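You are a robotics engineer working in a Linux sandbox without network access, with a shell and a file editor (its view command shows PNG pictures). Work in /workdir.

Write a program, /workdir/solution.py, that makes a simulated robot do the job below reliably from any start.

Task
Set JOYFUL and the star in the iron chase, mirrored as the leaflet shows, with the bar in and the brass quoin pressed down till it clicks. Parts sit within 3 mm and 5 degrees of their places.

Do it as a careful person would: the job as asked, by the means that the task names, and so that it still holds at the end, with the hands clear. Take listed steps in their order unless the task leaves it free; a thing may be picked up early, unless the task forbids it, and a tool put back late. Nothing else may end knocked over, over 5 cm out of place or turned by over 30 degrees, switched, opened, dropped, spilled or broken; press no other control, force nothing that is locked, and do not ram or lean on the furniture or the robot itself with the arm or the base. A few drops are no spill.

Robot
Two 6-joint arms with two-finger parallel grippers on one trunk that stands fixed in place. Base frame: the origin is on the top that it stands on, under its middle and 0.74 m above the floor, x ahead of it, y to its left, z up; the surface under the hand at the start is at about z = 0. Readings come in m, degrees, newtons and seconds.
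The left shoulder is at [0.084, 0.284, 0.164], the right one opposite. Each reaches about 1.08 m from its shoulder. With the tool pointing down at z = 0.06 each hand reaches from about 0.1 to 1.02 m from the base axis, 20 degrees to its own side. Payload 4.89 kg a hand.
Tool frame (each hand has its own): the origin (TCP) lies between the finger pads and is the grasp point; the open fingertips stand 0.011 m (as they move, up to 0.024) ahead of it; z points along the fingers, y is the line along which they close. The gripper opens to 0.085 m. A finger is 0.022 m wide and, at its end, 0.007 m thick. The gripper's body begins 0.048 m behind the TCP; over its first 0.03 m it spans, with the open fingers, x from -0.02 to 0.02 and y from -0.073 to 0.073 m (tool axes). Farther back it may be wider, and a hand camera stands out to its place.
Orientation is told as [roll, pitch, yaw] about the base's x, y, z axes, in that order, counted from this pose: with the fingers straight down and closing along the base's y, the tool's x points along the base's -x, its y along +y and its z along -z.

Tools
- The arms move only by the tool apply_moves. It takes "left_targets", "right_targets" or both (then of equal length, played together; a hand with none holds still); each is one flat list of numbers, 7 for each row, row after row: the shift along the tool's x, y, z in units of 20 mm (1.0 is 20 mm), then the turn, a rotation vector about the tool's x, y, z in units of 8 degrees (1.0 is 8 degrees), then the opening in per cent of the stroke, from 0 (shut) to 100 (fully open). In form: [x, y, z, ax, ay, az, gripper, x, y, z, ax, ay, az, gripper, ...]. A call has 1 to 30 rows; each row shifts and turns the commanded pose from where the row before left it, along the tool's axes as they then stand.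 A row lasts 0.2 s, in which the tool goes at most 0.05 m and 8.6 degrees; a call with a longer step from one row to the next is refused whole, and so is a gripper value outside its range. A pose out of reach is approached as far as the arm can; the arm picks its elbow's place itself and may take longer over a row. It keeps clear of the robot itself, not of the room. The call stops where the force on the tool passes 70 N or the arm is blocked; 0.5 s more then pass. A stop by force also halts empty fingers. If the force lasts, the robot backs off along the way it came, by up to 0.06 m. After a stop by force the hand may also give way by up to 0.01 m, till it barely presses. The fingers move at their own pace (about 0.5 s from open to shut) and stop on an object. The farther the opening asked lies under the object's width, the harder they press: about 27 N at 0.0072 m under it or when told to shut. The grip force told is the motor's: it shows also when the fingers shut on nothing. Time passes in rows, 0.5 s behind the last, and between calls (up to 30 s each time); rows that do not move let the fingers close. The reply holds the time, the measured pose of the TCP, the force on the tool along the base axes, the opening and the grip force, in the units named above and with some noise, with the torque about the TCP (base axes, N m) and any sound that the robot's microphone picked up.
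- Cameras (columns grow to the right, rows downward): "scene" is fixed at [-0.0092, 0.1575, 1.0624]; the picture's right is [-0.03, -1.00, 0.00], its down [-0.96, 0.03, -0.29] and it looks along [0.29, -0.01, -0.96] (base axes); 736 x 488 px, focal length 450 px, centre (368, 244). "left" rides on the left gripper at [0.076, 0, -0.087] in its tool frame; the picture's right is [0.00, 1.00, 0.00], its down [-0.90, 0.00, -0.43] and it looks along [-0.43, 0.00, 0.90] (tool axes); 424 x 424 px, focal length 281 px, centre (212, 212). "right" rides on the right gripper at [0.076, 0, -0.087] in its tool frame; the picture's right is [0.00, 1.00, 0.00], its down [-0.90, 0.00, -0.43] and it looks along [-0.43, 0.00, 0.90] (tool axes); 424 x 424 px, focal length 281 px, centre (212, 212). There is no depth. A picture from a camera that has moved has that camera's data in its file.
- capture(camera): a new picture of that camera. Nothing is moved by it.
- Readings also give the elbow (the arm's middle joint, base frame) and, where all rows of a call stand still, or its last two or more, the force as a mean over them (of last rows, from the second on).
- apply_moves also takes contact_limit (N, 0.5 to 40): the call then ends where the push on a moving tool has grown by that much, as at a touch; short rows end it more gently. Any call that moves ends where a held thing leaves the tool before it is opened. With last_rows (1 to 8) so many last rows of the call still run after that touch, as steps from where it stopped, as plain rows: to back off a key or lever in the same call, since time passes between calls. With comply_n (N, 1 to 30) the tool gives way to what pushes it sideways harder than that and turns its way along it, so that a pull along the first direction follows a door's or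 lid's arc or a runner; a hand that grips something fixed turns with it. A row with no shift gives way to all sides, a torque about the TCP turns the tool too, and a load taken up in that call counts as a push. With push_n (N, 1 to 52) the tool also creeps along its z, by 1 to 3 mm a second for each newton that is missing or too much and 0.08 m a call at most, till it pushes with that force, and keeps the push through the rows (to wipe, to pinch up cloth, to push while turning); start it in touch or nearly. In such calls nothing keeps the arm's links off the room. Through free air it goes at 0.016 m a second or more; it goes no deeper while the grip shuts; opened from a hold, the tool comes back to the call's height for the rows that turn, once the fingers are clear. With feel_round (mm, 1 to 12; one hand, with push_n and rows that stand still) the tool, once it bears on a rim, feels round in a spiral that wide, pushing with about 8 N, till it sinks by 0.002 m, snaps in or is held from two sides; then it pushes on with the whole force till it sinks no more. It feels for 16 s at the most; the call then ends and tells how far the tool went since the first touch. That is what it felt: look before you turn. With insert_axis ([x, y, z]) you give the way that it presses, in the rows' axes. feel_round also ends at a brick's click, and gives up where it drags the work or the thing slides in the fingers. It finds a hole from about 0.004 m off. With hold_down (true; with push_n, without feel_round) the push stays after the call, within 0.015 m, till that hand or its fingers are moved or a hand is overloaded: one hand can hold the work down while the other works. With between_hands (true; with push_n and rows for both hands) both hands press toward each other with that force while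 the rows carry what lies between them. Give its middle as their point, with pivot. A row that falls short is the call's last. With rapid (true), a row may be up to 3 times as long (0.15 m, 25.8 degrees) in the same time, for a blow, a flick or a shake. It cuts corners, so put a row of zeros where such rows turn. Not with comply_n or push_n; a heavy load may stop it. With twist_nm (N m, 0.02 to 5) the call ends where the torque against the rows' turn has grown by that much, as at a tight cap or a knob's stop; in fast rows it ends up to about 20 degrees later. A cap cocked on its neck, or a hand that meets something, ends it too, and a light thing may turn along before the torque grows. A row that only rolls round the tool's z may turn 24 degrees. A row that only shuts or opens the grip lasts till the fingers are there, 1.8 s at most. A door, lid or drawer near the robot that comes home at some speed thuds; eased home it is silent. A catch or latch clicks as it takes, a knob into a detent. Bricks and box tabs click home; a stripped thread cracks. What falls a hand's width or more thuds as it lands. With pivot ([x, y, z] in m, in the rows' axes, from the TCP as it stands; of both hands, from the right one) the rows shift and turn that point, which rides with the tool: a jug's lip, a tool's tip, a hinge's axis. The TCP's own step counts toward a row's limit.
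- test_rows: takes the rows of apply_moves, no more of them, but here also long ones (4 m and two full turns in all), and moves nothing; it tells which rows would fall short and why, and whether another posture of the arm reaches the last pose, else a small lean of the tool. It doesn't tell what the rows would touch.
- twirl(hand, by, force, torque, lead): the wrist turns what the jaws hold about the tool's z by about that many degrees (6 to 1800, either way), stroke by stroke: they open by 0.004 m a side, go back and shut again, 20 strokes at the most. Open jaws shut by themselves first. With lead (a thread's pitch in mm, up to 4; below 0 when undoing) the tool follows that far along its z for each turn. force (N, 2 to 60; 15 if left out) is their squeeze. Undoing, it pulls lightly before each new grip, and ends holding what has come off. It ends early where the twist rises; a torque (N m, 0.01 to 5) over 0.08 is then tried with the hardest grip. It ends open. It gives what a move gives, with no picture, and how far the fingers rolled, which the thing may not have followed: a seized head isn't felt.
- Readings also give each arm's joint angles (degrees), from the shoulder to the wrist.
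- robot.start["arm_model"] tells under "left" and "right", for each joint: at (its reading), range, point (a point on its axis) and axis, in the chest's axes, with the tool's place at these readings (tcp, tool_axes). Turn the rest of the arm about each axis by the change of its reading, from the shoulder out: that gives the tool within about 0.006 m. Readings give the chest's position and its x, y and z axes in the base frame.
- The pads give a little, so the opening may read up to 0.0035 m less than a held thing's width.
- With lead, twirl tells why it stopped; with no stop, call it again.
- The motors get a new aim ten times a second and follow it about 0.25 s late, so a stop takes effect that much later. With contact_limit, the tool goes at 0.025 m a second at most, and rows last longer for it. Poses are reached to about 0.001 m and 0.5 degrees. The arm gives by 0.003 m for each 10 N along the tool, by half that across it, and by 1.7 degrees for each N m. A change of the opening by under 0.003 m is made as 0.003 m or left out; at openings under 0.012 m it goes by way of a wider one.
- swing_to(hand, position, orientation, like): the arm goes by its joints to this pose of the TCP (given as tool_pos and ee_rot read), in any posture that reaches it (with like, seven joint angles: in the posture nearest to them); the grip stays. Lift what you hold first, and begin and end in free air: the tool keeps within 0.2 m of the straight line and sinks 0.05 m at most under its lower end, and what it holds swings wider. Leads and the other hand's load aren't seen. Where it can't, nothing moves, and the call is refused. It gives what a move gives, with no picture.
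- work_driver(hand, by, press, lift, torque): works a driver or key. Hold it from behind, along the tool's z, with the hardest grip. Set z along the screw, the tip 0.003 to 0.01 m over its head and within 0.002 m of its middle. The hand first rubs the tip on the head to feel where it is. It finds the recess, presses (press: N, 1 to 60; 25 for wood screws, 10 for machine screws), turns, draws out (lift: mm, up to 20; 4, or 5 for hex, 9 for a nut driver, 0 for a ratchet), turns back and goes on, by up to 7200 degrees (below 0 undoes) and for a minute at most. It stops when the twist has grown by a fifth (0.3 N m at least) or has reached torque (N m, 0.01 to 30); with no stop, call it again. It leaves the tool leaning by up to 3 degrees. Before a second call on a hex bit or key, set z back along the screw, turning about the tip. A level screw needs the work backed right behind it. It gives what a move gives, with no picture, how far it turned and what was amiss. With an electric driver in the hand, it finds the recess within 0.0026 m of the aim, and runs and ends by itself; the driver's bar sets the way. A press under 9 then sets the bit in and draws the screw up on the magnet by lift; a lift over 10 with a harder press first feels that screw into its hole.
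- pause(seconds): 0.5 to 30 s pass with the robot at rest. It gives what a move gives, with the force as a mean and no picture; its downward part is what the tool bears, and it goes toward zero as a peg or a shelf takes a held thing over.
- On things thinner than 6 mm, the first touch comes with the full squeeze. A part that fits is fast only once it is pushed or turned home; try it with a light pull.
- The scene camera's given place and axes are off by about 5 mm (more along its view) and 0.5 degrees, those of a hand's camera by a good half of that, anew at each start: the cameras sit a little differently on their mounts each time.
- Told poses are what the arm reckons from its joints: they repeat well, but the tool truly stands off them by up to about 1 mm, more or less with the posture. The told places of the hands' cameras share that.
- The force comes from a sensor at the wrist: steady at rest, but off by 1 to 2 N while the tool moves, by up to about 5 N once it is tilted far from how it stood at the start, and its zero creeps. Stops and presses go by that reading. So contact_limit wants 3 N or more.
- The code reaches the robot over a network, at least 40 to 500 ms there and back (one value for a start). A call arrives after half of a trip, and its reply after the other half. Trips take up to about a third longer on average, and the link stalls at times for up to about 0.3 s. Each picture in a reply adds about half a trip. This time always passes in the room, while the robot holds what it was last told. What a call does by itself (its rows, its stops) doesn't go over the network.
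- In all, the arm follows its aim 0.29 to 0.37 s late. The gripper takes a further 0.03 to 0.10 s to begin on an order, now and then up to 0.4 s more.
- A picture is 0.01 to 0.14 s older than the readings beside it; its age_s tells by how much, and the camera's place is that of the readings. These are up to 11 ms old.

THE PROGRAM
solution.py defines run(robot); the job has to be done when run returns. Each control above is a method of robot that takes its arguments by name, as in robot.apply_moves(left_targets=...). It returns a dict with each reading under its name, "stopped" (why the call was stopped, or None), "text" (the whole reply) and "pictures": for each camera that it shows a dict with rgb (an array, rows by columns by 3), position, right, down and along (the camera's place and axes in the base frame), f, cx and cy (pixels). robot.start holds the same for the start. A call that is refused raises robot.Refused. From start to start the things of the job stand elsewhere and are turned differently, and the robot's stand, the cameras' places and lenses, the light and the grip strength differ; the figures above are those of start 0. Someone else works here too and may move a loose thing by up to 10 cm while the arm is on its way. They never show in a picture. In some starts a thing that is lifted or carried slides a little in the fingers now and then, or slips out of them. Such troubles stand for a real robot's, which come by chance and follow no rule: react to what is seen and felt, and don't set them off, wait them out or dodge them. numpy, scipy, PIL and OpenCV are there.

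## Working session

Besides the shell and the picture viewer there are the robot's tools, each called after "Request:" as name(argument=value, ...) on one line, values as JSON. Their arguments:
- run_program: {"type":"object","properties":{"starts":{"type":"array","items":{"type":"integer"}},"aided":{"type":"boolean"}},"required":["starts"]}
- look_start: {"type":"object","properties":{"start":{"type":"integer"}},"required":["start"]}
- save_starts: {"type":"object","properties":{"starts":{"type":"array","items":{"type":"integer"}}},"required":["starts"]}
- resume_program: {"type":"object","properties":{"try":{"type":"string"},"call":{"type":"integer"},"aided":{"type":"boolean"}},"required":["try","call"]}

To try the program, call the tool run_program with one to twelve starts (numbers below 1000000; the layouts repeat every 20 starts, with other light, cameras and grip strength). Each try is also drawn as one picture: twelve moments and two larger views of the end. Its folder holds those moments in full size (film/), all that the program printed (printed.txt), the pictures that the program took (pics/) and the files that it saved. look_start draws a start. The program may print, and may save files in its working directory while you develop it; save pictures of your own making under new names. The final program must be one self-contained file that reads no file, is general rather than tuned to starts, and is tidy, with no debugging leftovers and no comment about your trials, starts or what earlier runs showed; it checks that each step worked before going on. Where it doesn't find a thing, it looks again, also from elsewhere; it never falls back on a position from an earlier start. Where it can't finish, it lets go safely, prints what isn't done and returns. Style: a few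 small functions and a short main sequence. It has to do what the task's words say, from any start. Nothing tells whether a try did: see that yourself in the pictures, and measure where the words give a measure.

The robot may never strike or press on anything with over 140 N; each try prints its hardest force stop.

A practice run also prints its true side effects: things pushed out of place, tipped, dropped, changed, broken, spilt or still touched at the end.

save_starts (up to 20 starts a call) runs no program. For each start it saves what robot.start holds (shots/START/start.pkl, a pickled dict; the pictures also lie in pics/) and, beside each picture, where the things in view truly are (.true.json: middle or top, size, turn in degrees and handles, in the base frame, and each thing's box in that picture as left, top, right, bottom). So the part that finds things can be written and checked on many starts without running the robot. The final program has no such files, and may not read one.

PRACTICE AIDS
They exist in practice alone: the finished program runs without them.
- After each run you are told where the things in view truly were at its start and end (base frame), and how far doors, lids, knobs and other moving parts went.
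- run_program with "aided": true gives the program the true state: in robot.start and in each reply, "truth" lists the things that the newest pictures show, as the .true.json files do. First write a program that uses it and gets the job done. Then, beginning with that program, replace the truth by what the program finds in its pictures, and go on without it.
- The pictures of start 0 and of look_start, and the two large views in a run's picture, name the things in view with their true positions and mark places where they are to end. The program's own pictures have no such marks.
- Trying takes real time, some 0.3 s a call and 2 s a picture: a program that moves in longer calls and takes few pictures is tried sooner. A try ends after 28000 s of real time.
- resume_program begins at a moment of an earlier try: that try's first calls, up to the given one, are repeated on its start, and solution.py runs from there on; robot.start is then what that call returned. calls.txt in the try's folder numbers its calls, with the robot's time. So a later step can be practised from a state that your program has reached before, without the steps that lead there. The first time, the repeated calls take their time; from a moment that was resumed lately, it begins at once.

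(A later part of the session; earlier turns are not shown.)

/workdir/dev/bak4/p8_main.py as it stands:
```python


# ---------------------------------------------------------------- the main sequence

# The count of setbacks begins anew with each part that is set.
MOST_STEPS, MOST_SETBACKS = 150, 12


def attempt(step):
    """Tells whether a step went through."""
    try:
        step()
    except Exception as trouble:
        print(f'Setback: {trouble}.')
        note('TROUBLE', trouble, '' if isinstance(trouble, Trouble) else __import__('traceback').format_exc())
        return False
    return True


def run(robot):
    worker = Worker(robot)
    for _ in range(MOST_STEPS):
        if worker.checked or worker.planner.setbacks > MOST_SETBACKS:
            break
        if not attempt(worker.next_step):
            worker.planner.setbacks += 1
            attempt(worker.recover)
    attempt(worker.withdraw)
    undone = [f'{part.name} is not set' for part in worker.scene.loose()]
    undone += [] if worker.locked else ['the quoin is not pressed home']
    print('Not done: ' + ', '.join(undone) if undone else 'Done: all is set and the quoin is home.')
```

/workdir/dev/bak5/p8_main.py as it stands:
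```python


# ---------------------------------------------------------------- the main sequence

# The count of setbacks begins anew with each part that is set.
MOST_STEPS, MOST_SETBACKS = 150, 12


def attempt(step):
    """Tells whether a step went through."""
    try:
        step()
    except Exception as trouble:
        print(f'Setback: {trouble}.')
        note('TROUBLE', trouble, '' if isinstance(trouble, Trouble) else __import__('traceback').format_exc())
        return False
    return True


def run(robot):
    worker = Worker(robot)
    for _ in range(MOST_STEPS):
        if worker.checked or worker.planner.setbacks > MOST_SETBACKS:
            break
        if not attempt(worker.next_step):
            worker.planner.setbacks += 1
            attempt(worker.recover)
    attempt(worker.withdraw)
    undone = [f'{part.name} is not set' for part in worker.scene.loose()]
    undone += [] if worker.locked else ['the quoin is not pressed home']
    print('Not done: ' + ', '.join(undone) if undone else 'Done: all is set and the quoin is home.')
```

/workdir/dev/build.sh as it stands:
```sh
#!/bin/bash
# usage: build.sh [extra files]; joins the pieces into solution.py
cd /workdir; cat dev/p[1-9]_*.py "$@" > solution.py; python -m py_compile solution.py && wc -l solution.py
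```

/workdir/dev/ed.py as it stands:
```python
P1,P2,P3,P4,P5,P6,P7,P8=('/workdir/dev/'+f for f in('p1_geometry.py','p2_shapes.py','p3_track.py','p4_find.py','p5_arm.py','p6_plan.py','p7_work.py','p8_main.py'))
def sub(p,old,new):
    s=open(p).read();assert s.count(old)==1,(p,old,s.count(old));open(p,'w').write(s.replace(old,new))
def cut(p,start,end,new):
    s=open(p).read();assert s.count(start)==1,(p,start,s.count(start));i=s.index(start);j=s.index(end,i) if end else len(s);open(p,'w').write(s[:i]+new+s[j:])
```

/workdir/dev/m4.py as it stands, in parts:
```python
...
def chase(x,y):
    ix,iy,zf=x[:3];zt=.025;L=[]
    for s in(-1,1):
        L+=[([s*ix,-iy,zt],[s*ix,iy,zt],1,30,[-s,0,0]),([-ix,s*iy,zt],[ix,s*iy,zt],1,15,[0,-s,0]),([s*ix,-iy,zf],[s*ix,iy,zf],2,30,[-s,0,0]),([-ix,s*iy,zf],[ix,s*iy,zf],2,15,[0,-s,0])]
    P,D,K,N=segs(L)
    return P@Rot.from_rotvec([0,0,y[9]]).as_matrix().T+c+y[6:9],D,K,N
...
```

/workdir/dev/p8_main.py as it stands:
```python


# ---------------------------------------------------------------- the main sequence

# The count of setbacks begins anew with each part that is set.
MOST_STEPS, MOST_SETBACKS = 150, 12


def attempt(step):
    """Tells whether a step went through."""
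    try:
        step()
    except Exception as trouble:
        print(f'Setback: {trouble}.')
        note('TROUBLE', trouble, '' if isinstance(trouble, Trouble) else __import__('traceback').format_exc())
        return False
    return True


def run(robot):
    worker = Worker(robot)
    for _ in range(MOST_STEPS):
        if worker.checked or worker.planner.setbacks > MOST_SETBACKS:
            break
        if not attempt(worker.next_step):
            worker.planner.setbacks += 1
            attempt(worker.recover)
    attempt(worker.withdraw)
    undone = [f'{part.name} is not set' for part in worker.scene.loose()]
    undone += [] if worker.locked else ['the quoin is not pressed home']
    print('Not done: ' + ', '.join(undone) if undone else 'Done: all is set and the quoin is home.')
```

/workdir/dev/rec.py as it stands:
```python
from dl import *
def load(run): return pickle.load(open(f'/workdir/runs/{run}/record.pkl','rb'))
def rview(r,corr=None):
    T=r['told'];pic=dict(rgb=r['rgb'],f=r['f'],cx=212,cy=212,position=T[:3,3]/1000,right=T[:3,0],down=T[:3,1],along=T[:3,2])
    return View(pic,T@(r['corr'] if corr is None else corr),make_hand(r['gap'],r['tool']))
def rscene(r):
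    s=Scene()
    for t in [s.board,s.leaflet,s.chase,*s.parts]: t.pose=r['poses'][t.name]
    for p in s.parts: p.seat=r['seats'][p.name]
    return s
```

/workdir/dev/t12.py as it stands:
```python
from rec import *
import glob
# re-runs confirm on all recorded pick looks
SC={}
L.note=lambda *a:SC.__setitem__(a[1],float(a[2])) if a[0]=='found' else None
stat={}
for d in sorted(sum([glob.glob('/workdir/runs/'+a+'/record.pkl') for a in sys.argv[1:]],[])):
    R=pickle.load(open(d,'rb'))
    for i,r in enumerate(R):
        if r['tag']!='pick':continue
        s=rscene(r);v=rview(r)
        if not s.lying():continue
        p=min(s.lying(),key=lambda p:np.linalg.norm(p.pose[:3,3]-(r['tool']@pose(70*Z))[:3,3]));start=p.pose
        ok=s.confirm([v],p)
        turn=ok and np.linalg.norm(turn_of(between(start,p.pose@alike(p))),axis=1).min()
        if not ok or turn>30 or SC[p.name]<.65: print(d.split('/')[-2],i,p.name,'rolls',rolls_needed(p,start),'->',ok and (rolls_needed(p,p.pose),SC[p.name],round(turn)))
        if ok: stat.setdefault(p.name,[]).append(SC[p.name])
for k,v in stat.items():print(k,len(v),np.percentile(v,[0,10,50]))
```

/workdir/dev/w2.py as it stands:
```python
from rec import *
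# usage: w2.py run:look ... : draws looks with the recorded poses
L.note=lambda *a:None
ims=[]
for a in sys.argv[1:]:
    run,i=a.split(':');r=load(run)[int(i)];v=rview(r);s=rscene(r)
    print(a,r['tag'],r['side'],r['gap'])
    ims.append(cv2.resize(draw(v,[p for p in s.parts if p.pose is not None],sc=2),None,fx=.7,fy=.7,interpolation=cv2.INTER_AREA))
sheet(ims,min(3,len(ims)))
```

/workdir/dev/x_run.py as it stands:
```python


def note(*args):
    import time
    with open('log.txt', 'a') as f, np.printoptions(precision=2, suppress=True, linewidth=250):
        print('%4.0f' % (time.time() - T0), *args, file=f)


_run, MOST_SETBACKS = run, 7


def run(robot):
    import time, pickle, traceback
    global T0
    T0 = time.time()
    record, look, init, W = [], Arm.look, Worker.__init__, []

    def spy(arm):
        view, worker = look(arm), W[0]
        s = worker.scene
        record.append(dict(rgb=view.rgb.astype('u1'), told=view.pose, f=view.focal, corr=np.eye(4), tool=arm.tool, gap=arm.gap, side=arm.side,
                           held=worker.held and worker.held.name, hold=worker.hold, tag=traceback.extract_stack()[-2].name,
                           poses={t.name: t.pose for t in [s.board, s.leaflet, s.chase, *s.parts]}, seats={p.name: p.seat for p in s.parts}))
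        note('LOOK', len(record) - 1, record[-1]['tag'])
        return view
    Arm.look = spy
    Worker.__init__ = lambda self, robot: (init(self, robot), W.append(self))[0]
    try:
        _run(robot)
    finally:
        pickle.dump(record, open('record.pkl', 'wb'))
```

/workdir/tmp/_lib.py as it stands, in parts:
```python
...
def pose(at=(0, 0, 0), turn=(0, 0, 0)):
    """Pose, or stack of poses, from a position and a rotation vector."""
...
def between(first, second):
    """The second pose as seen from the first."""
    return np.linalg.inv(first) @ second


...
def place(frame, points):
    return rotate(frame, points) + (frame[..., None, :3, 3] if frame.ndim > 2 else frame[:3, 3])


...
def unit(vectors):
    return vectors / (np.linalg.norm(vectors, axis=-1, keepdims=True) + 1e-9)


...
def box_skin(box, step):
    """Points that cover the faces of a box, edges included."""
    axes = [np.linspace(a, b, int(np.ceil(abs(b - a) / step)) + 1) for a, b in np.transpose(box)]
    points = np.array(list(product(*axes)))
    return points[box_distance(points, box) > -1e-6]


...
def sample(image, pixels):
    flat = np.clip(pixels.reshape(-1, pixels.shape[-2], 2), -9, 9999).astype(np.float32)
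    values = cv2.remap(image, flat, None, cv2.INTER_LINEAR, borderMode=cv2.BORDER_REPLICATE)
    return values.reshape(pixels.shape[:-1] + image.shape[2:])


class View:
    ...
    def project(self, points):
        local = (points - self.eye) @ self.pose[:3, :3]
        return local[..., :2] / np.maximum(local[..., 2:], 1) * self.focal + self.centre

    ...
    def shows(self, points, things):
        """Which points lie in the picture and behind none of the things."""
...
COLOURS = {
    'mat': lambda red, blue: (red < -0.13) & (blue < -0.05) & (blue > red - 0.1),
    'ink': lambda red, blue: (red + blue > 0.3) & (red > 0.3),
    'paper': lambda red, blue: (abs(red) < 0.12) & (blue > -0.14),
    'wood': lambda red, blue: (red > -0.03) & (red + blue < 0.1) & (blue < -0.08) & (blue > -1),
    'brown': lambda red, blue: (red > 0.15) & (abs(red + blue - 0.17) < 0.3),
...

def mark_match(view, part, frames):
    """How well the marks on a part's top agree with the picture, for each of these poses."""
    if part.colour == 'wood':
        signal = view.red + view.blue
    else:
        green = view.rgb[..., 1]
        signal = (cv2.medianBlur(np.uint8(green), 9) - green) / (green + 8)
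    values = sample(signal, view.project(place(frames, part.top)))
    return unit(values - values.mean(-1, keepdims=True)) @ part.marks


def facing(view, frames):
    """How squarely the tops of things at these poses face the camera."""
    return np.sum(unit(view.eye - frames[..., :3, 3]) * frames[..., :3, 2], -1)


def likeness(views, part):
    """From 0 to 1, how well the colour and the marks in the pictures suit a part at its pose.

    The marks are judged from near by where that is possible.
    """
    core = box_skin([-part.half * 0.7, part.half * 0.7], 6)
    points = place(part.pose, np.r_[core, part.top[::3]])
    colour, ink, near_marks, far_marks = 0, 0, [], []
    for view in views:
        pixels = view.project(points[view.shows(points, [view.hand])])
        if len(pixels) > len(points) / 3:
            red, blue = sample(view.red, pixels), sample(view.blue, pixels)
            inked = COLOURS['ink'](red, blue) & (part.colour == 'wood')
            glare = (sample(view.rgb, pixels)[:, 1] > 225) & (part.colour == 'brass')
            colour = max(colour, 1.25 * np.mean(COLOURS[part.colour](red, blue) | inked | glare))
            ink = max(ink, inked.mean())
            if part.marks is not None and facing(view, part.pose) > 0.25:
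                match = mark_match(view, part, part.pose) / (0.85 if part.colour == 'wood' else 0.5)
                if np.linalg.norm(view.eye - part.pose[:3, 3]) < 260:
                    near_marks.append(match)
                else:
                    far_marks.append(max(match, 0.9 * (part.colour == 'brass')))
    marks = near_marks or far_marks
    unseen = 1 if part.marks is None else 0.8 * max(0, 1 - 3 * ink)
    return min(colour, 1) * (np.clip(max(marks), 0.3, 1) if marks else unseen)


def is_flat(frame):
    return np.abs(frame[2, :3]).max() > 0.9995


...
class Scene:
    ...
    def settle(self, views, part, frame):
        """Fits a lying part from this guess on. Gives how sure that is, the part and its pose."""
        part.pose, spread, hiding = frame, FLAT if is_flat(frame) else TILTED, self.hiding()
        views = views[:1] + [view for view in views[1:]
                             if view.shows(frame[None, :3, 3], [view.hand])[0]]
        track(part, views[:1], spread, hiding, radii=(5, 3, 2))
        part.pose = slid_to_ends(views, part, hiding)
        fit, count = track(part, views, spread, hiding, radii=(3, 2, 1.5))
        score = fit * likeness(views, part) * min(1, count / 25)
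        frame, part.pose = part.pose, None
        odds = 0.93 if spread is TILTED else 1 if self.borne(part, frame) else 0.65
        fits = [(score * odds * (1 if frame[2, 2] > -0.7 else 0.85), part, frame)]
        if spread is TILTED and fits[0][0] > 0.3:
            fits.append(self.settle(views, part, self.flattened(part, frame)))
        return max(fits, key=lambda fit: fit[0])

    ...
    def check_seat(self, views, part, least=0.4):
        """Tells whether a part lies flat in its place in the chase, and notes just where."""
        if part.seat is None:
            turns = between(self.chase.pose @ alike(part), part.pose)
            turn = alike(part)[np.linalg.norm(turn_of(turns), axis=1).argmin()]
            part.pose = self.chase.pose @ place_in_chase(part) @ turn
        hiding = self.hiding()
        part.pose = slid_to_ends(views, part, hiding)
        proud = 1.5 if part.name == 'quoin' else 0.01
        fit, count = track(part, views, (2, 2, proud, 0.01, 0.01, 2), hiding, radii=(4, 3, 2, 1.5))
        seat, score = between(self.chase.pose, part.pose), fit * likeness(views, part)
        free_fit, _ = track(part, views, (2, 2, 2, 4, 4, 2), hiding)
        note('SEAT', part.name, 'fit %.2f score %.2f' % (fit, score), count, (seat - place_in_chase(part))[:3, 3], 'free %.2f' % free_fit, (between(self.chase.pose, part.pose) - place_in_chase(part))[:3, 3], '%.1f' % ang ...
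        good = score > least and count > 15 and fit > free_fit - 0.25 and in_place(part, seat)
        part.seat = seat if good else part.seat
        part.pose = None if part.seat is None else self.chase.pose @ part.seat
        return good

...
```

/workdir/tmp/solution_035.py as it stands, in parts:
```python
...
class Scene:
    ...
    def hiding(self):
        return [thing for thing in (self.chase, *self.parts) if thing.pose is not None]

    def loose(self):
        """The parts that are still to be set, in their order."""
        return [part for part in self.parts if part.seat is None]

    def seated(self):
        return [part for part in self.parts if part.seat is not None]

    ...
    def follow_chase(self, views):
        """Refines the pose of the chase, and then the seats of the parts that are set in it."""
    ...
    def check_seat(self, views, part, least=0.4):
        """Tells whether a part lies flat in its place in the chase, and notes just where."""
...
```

View /workdir/tmp/a.png

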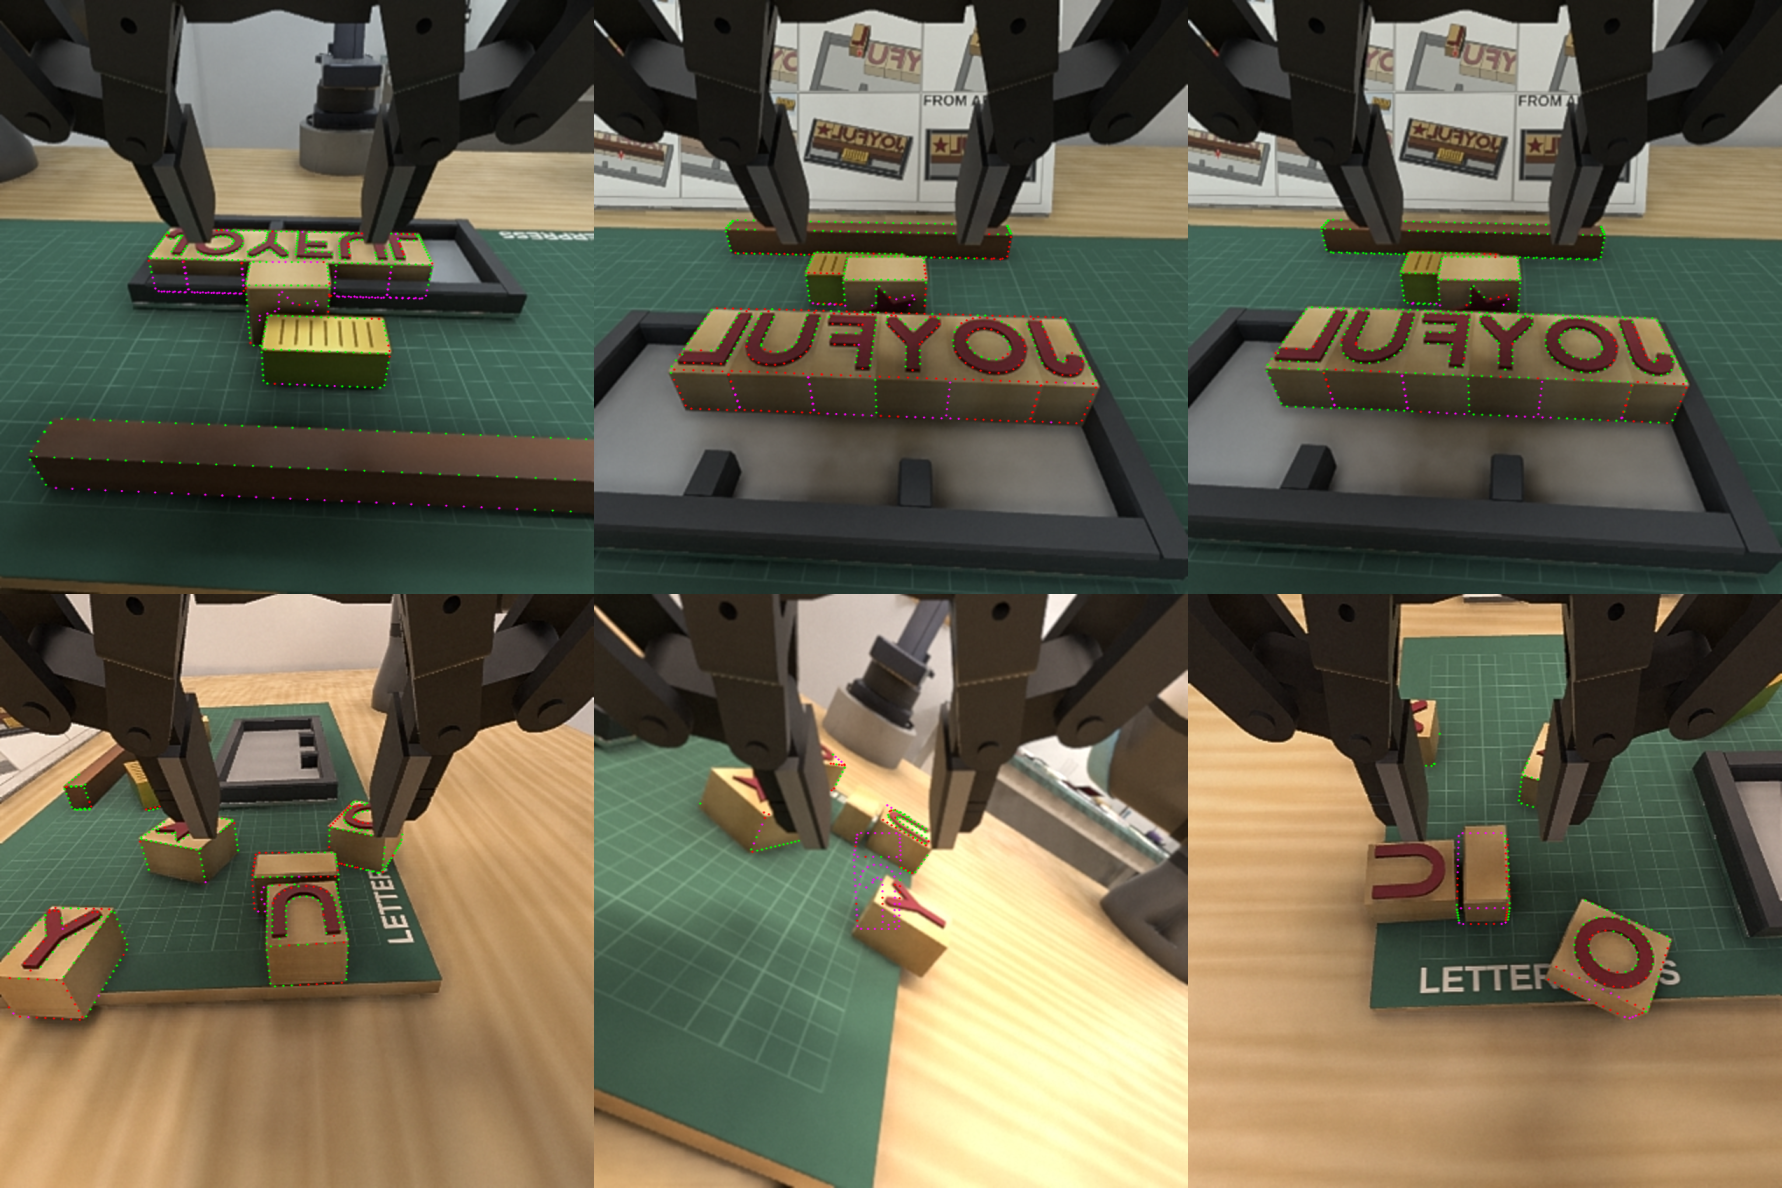

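```bash
cd /workdir/dev; export OMP_NUM_THREADS=1; ls ../runs | sed 's/_start.*//' | uniq -c | tr '\n' ' '; ls ../runs/*/record.pkl | sed 's/.*runs\///; s/_start.*//' | uniq -c | tr '\n' ' '; time python t12.py '036*' '034*' > ../tmp/t12_before.txt; cat ../tmp/t12_before.txt
```

```text
      1 002       1 003       2 004       1 005       1 006       1 007       3 008      10 009       1 010       1 011       1 012       1 013       4 014       4 015       4 016       1 017       1 018       4 019      10 020       5 021       3 022       6 023       8 024       1 025       1 026       1 027       8 028      10 029      12 030      12 031      10 032      12 033      12 034      12 035      10 036       4 014       4 015       4 016       4 019      10 020       5 021       3 022       6 023       8 024       1 025       1 026       1 027       8 028      10 029      12 030      12 031      12 033      12 034      10 036 034_start312 56 L rolls 1 -> False
034_start312 60 L rolls 2 -> (2, 0.59, 1)
034_start312 62 L rolls 1 -> (1, 0.79, 180)
034_start312 82 bar rolls 1 -> False
034_start313 16 J rolls 1 -> (1, 0.7, 180)
034_start313 17 J rolls 1 -> (1, 0.67, 180)
034_start313 22 J rolls 1 -> False
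034_start313 26 J rolls 1 -> (1, 0.7, 180)
034_start313 37 O rolls 1 -> False
034_start313 44 O rolls 1 -> False
034_start313 51 O rolls 1 -> False
034_start313 61 O rolls 1 -> False
034_start313 71 O rolls 1 -> False
034_start313 81 O rolls 1 -> False
034_start313 91 O rolls 1 -> False
034_start314 16 J rolls 1 -> (1, 0.74, 180)
034_start315 12 J rolls 0 -> False
034_start315 24 O rolls 2 -> (2, 0.56, 0)
034_start316 42 bar rolls 1 -> (1, 0.97, 90)
034_start317 16 J rolls 1 -> (1, 0.57, 0)
034_start317 20 J rolls 1 -> (1, 0.79, 180)
034_start317 25 J rolls 1 -> (1, 0.57, 180)
034_start317 26 J rolls 1 -> (1, 0.66, 180)
034_start317 75 quoin rolls 1 -> (1, 0.53, 179)
034_start318 78 quoin rolls 1 -> (1, 0.57, 179)
034_start320 55 bar rolls 1 -> (1, 0.64, 4)
034_start320 72 quoin rolls 1 -> (2, 0.61, 90)
034_start320 79 quoin rolls 1 -> (1, 0.52, 180)
034_start321 57 bar rolls 1 -> (1, 0.68, 89)
034_start326 16 O rolls 0 -> False
036_start400 34 U rolls 1 -> (1, 0.58, 179)
036_start400 49 star rolls 1 -> (1, 0.64, 179)
036_start402 16 J rolls 1 -> False
036_start402 26 J rolls 2 -> (1, 0.53, 9)
036_start402 27 J rolls 1 -> (2, 0.54, 8)
036_start402 28 J rolls 2 -> (0, 0.61, 180)
036_start402 29 J rolls 0 -> False
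036_start402 33 J rolls 2 -> (2, 0.51, 7)
036_start402 35 J rolls 1 -> (1, 0.78, 180)
036_start402 46 O rolls 2 -> (2, 0.62, 3)
036_start403 16 J rolls 1 -> (1, 0.65, 180)
036_start403 21 J rolls 1 -> (1, 0.8, 180)
036_start403 24 J rolls 0 -> False
036_start404 16 J rolls 2 -> (2, 0.59, 0)
036_start404 32 J rolls 1 -> False
036_start404 40 J rolls 1 -> False
036_start404 44 J rolls 1 -> False
036_start404 48 J rolls 2 -> (2, 0.55, 0)
036_start404 50 J rolls 1 -> (1, 0.66, 180)
036_start405 54 star rolls 2 -> (2, 0.59, 0)
036_start405 56 star rolls 1 -> (1, 0.84, 180)
036_start405 63 star rolls 1 -> (1, 0.53, 180)
036_start405 64 star rolls 1 -> False
036_start405 74 star rolls 1 -> (1, 0.65, 179)
036_start405 75 star rolls 1 -> False
036_start405 85 star rolls 1 -> False
036_start405 95 star rolls 1 -> (1, 0.59, 180)
036_start405 96 star rolls 1 -> False
036_start405 106 star rolls 1 -> (1, 0.53, 180)
036_start405 107 star rolls 1 -> False
036_start406 42 L rolls 1 -> (1, 0.51, 172)
036_start406 45 L rolls 1 -> (1, 0.68, 178)
036_start408 31 Y rolls 0 -> False
036_start408 43 F rolls 1 -> False
036_start408 47 F rolls 2 -> (2, 0.64, 0)
036_start409 12 J rolls 0 -> False
036_start409 24 O rolls 2 -> (2, 0.52, 8)
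036_start409 40 Y rolls 1 -> (1, 0.91, 180)
036_start410 12 J rolls 1 -> (1, 0.52, 180)
036_start411 24 Y rolls 1 -> (1, 0.51, 180)
036_start411 25 Y rolls 1 -> (1, 0.55, 0)
036_start411 27 Y rolls 1 -> False
036_start411 43 F rolls 1 -> (1, 0.53, 179)
036_start411 50 U rolls 0 -> False
J 67 [0.51 0.58 0.92]
O 39 [0.52 0.78 0.93]
Y 37 [0.51 0.81 0.98]
F 36 [0.53 0.76 0.99]
U 34 [0.58 0.87 0.95]
L 37 [0.51 0.75 1.03]
star 38 [0.53 0.62 1.04]
bar 38 [0.64 0.71 0.97]
quoin 42 [0.52 0.74 0.99]
real	0m38.910s
user	0m37.414s
sys	0m0.379s
```

```bash
cd /workdir/dev; export OMP_NUM_THREADS=1; python - <<'EOF'
from ed import *
cut(P4, 'def mark_match(', 'def facing(', '''def mark_match(view, part, frames, shown=slice(None)):
    """How well the marks that show on a part's top agree with the picture, at each pose."""
    if part.colour == 'wood':
        signal = view.red + view.blue
    else:
        green = view.rgb[..., 1]
        signal = (cv2.medianBlur(np.uint8(green), 9) - green) / (green + 8)
    values, marks = sample(signal, view.project(place(frames, part.top[shown]))), part.marks[shown]
    return unit(values - values.mean(-1, keepdims=True)) @ unit(marks - marks.mean())


''')
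cut(P4, 'def likeness(', 'def is_flat(', '''def likeness(views, part, hiding):
    """From 0 to 1, how well the colour and the marks in the pictures suit a part at its pose.

    The marks are judged from near by where that is possible.
    """
    core = place(part.pose, box_skin([-part.half * 0.7, part.half * 0.7], 6))
    top, others = place(part.pose, part.top), [other for other in hiding if other is not part]
    points = np.r_[core, top[::3]]
    colour, ink, near_marks, far_marks = 0, 0, [], []
    for view in views:
        pixels = view.project(points[view.shows(points, [view.hand] + others)])
        if len(pixels) > len(points) / 4:
            red, blue = sample(view.red, pixels), sample(view.blue, pixels)
            inked = COLOURS['ink'](red, blue) & (part.colour == 'wood')
            glare = (sample(view.rgb, pixels)[:, 1] > 225) & (part.colour == 'brass')
            colour = max(colour, 1.25 * np.mean(COLOURS[part.colour](red, blue) | inked | glare))
            ink = max(ink, inked.mean())
            shown = view.shows(top, [view.hand] + others) & (facing(view, part.pose) > 0.25)
            if part.marks is not None and shown[part.marks > 0].mean() > 0.25:
                match = mark_match(view, part, part.pose, shown)
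                match /= 0.85 if part.colour == 'wood' else 0.5
                if np.linalg.norm(view.eye - part.pose[:3, 3]) < 260:
                    near_marks.append(match)
                else:
                    far_marks.append(max(match, 0.9 * (part.colour == 'brass')))
    marks = near_marks or far_marks
    unseen = 1 if part.marks is None else 0.8 * max(0, 1 - 3 * ink)
    return min(colour, 1) * (np.clip(max(marks), 0.3, 1) if marks else unseen)


''')
sub(P4, "score = fit * likeness(views, part) * min", "score = fit * likeness(views, part, hiding) * min")
sub(P4, "seat, score = between(self.chase.pose, part.pose), fit * likeness(views, part)", "seat, score = between(self.chase.pose, part.pose), fit * likeness(views, part, hiding)")
EOF
python t12.py '036*' '034*' > ../tmp/t12_after.txt; diff ../tmp/t12_before.txt ../tmp/t12_after.txt | grep '^[<>]'
```

```text
< 036_start400 34 U rolls 1 -> (1, 0.58, 179)
> 036_start400 34 U rolls 1 -> (1, 0.59, 179)
< 036_start404 32 J rolls 1 -> False
> 036_start404 32 J rolls 1 -> (1, 0.65, 177)
< 036_start405 64 star rolls 1 -> False
< 036_start405 75 star rolls 1 -> False
< 036_start405 85 star rolls 1 -> False
< 036_start405 107 star rolls 1 -> False
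< J 67 [0.51 0.58 0.92]
> J 68 [0.51 0.58 0.92]
< U 34 [0.58 0.87 0.95]
> U 34 [0.59 0.87 0.95]
< star 38 [0.53 0.62 1.04]
> star 42 [0.53 0.64 1.04]
```

```bash
cd /workdir/dev; export OMP_NUM_THREADS=1; python w2.py 036_start402:16 036_start402:29 036_start403:24 036_start408:31 036_start408:43 036_start411:27 036_start411:50 034_start312:56 034_start313:22
```

```text
036_start402:16 pick right 50.0
036_start402:29 pick left 32.4
036_start403:24 pick left 50.8
036_start408:31 pick left 50.0
036_start408:43 pick left 50.4
036_start411:27 pick right 50.9
036_start411:50 pick right 49.9
034_start312:56 pick right 50.3
034_start313:22 pick right 50.4
```

View /workdir/tmp/a.png

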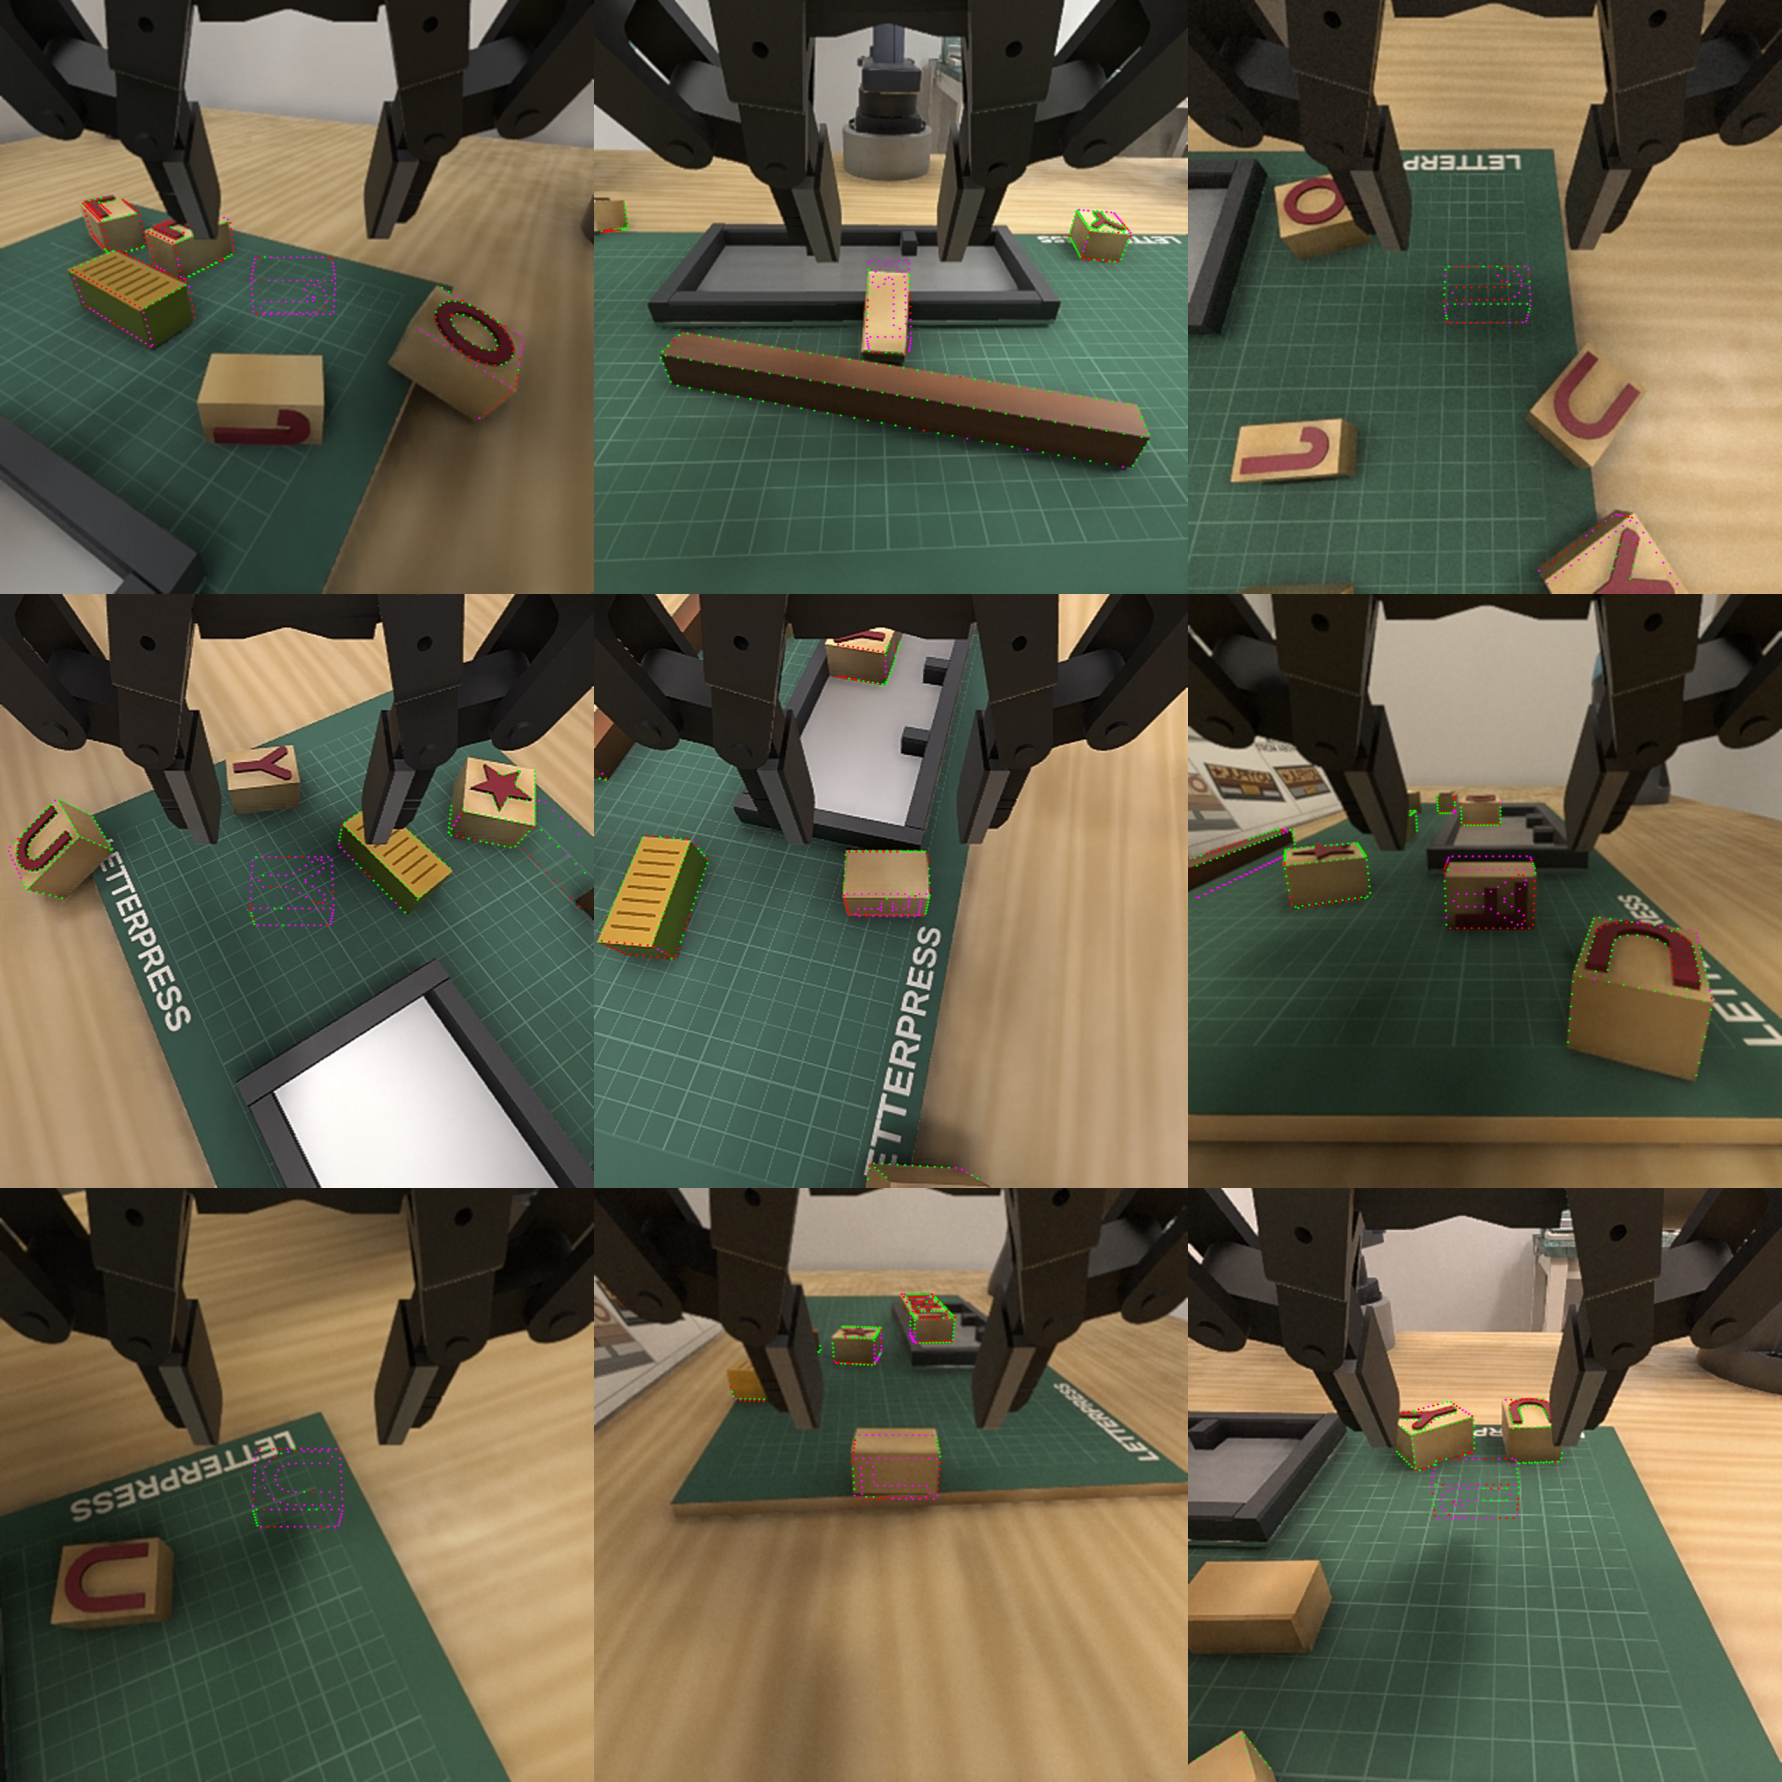

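```bash
cd /workdir/dev; export OMP_NUM_THREADS=1; cat > y2.py <<'EOF'
from rec import *
import importlib.util
spec=importlib.util.spec_from_file_location('old','/workdir/tmp/solution_035.py');old=importlib.util.module_from_spec(spec);spec.loader.exec_module(old)
L.note=lambda *a:None
stat={}
for d in sorted(sum([glob.glob('/workdir/runs/'+a+'/record.pkl') for a in sys.argv[1:]],[])):
    R=pickle.load(open(d,'rb'))
    for i,r in enumerate(R):
        if r['tag'] not in('inspect','look_down') or r['poses']['chase'] is None:continue
        s=rscene(r);v=rview(r)
        if r['tag']=='inspect':
            ps=[p for p in s.loose() if p.pose is not None]
            if not ps: continue
            p=min(ps,key=lambda p:np.linalg.norm(p.pose[:3,3]-(r['tool']@pose(70*Z))[:3,3]))
            s.follow_chase([v]);ok=s.check_seat([v],p)
            if not ok: print(d.split('/')[-2],i,p.name,'not seated');continue
            ps=[p]
        else: ps=s.seated()
        for p in ps:
            a,b=old.likeness([v],p),likeness([v],p,s.hiding())
            stat.setdefault((r['tag'],p.name),[]).append((a,b))
            if b<a-.25 and r['tag']=='inspect': print(d.split('/')[-2],i,r['tag'],p.name,'%.2f %.2f'%(a,b))
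for k,v in stat.items():
    v=np.array(v);print(k,len(v),np.percentile(v[:,0],[0,10,50]),np.percentile(v[:,1],[0,10,50]),'worse',(v[:,1]<v[:,0]-.2).sum(),'better',(v[:,1]>v[:,0]+.2).sum())
EOF
time python y2.py '036*' '034*' '033*'
```

```text
033_start300 43 bar not seated
033_start301 47 bar not seated
033_start303 49 bar not seated
033_start304 43 bar not seated
033_start305 43 bar not seated
033_start306 49 bar not seated
033_start310 50 bar not seated
033_start311 56 bar not seated
034_start316 58 bar not seated
('inspect', 'J') 37 [1. 1. 1.] [1. 1. 1.] worse 0 better 0
('inspect', 'O') 33 [1. 1. 1.] [1. 1. 1.] worse 0 better 0
('inspect', 'Y') 35 [1. 1. 1.] [1. 1. 1.] worse 0 better 0
('inspect', 'F') 34 [1. 1. 1.] [1. 1. 1.] worse 0 better 0
('inspect', 'U') 36 [1. 1. 1.] [1. 1. 1.] worse 0 better 0
('inspect', 'L') 33 [1. 1. 1.] [1. 1. 1.] worse 0 better 0
('inspect', 'star') 33 [1. 1. 1.] [1. 1. 1.] worse 0 better 0
('look_down', 'J') 493 [0.53 0.98 1.  ] [0.53 0.98 1.  ] worse 0 better 0
('look_down', 'O') 403 [0.6  0.97 1.  ] [0.6  0.97 1.  ] worse 0 better 0
('look_down', 'Y') 373 [0.48 1.   1.  ] [0.48 1.   1.  ] worse 0 better 0
('look_down', 'F') 346 [0.56 0.97 1.  ] [0.56 0.96 1.  ] worse 0 better 0
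('look_down', 'U') 322 [0.3 1.  1. ] [0.3 1.  1. ] worse 0 better 0
('look_down', 'L') 301 [0.3  0.99 1.  ] [0.3  0.99 1.  ] worse 0 better 0
('look_down', 'star') 235 [0. 1. 1.] [0. 1. 1.] worse 0 better 0
('inspect', 'bar') 45 [0.64 1.   1.  ] [1. 1. 1.] worse 0 better 1
('inspect', 'quoin') 31 [1. 1. 1.] [1. 1. 1.] worse 0 better 0
('look_down', 'bar') 137 [0.7 1.  1. ] [0.75 1.   1.  ] worse 0 better 0
('look_down', 'quoin') 98 [0.9 0.9 1. ] [0.9 0.9 1. ] worse 0 better 0
real	1m32.027s
user	1m31.343s
sys	0m0.468s
```

```bash
cd /workdir; bash dev/build.sh dev/x_run.py dev/x_lean.py
```

```text
1929 solution.py
```

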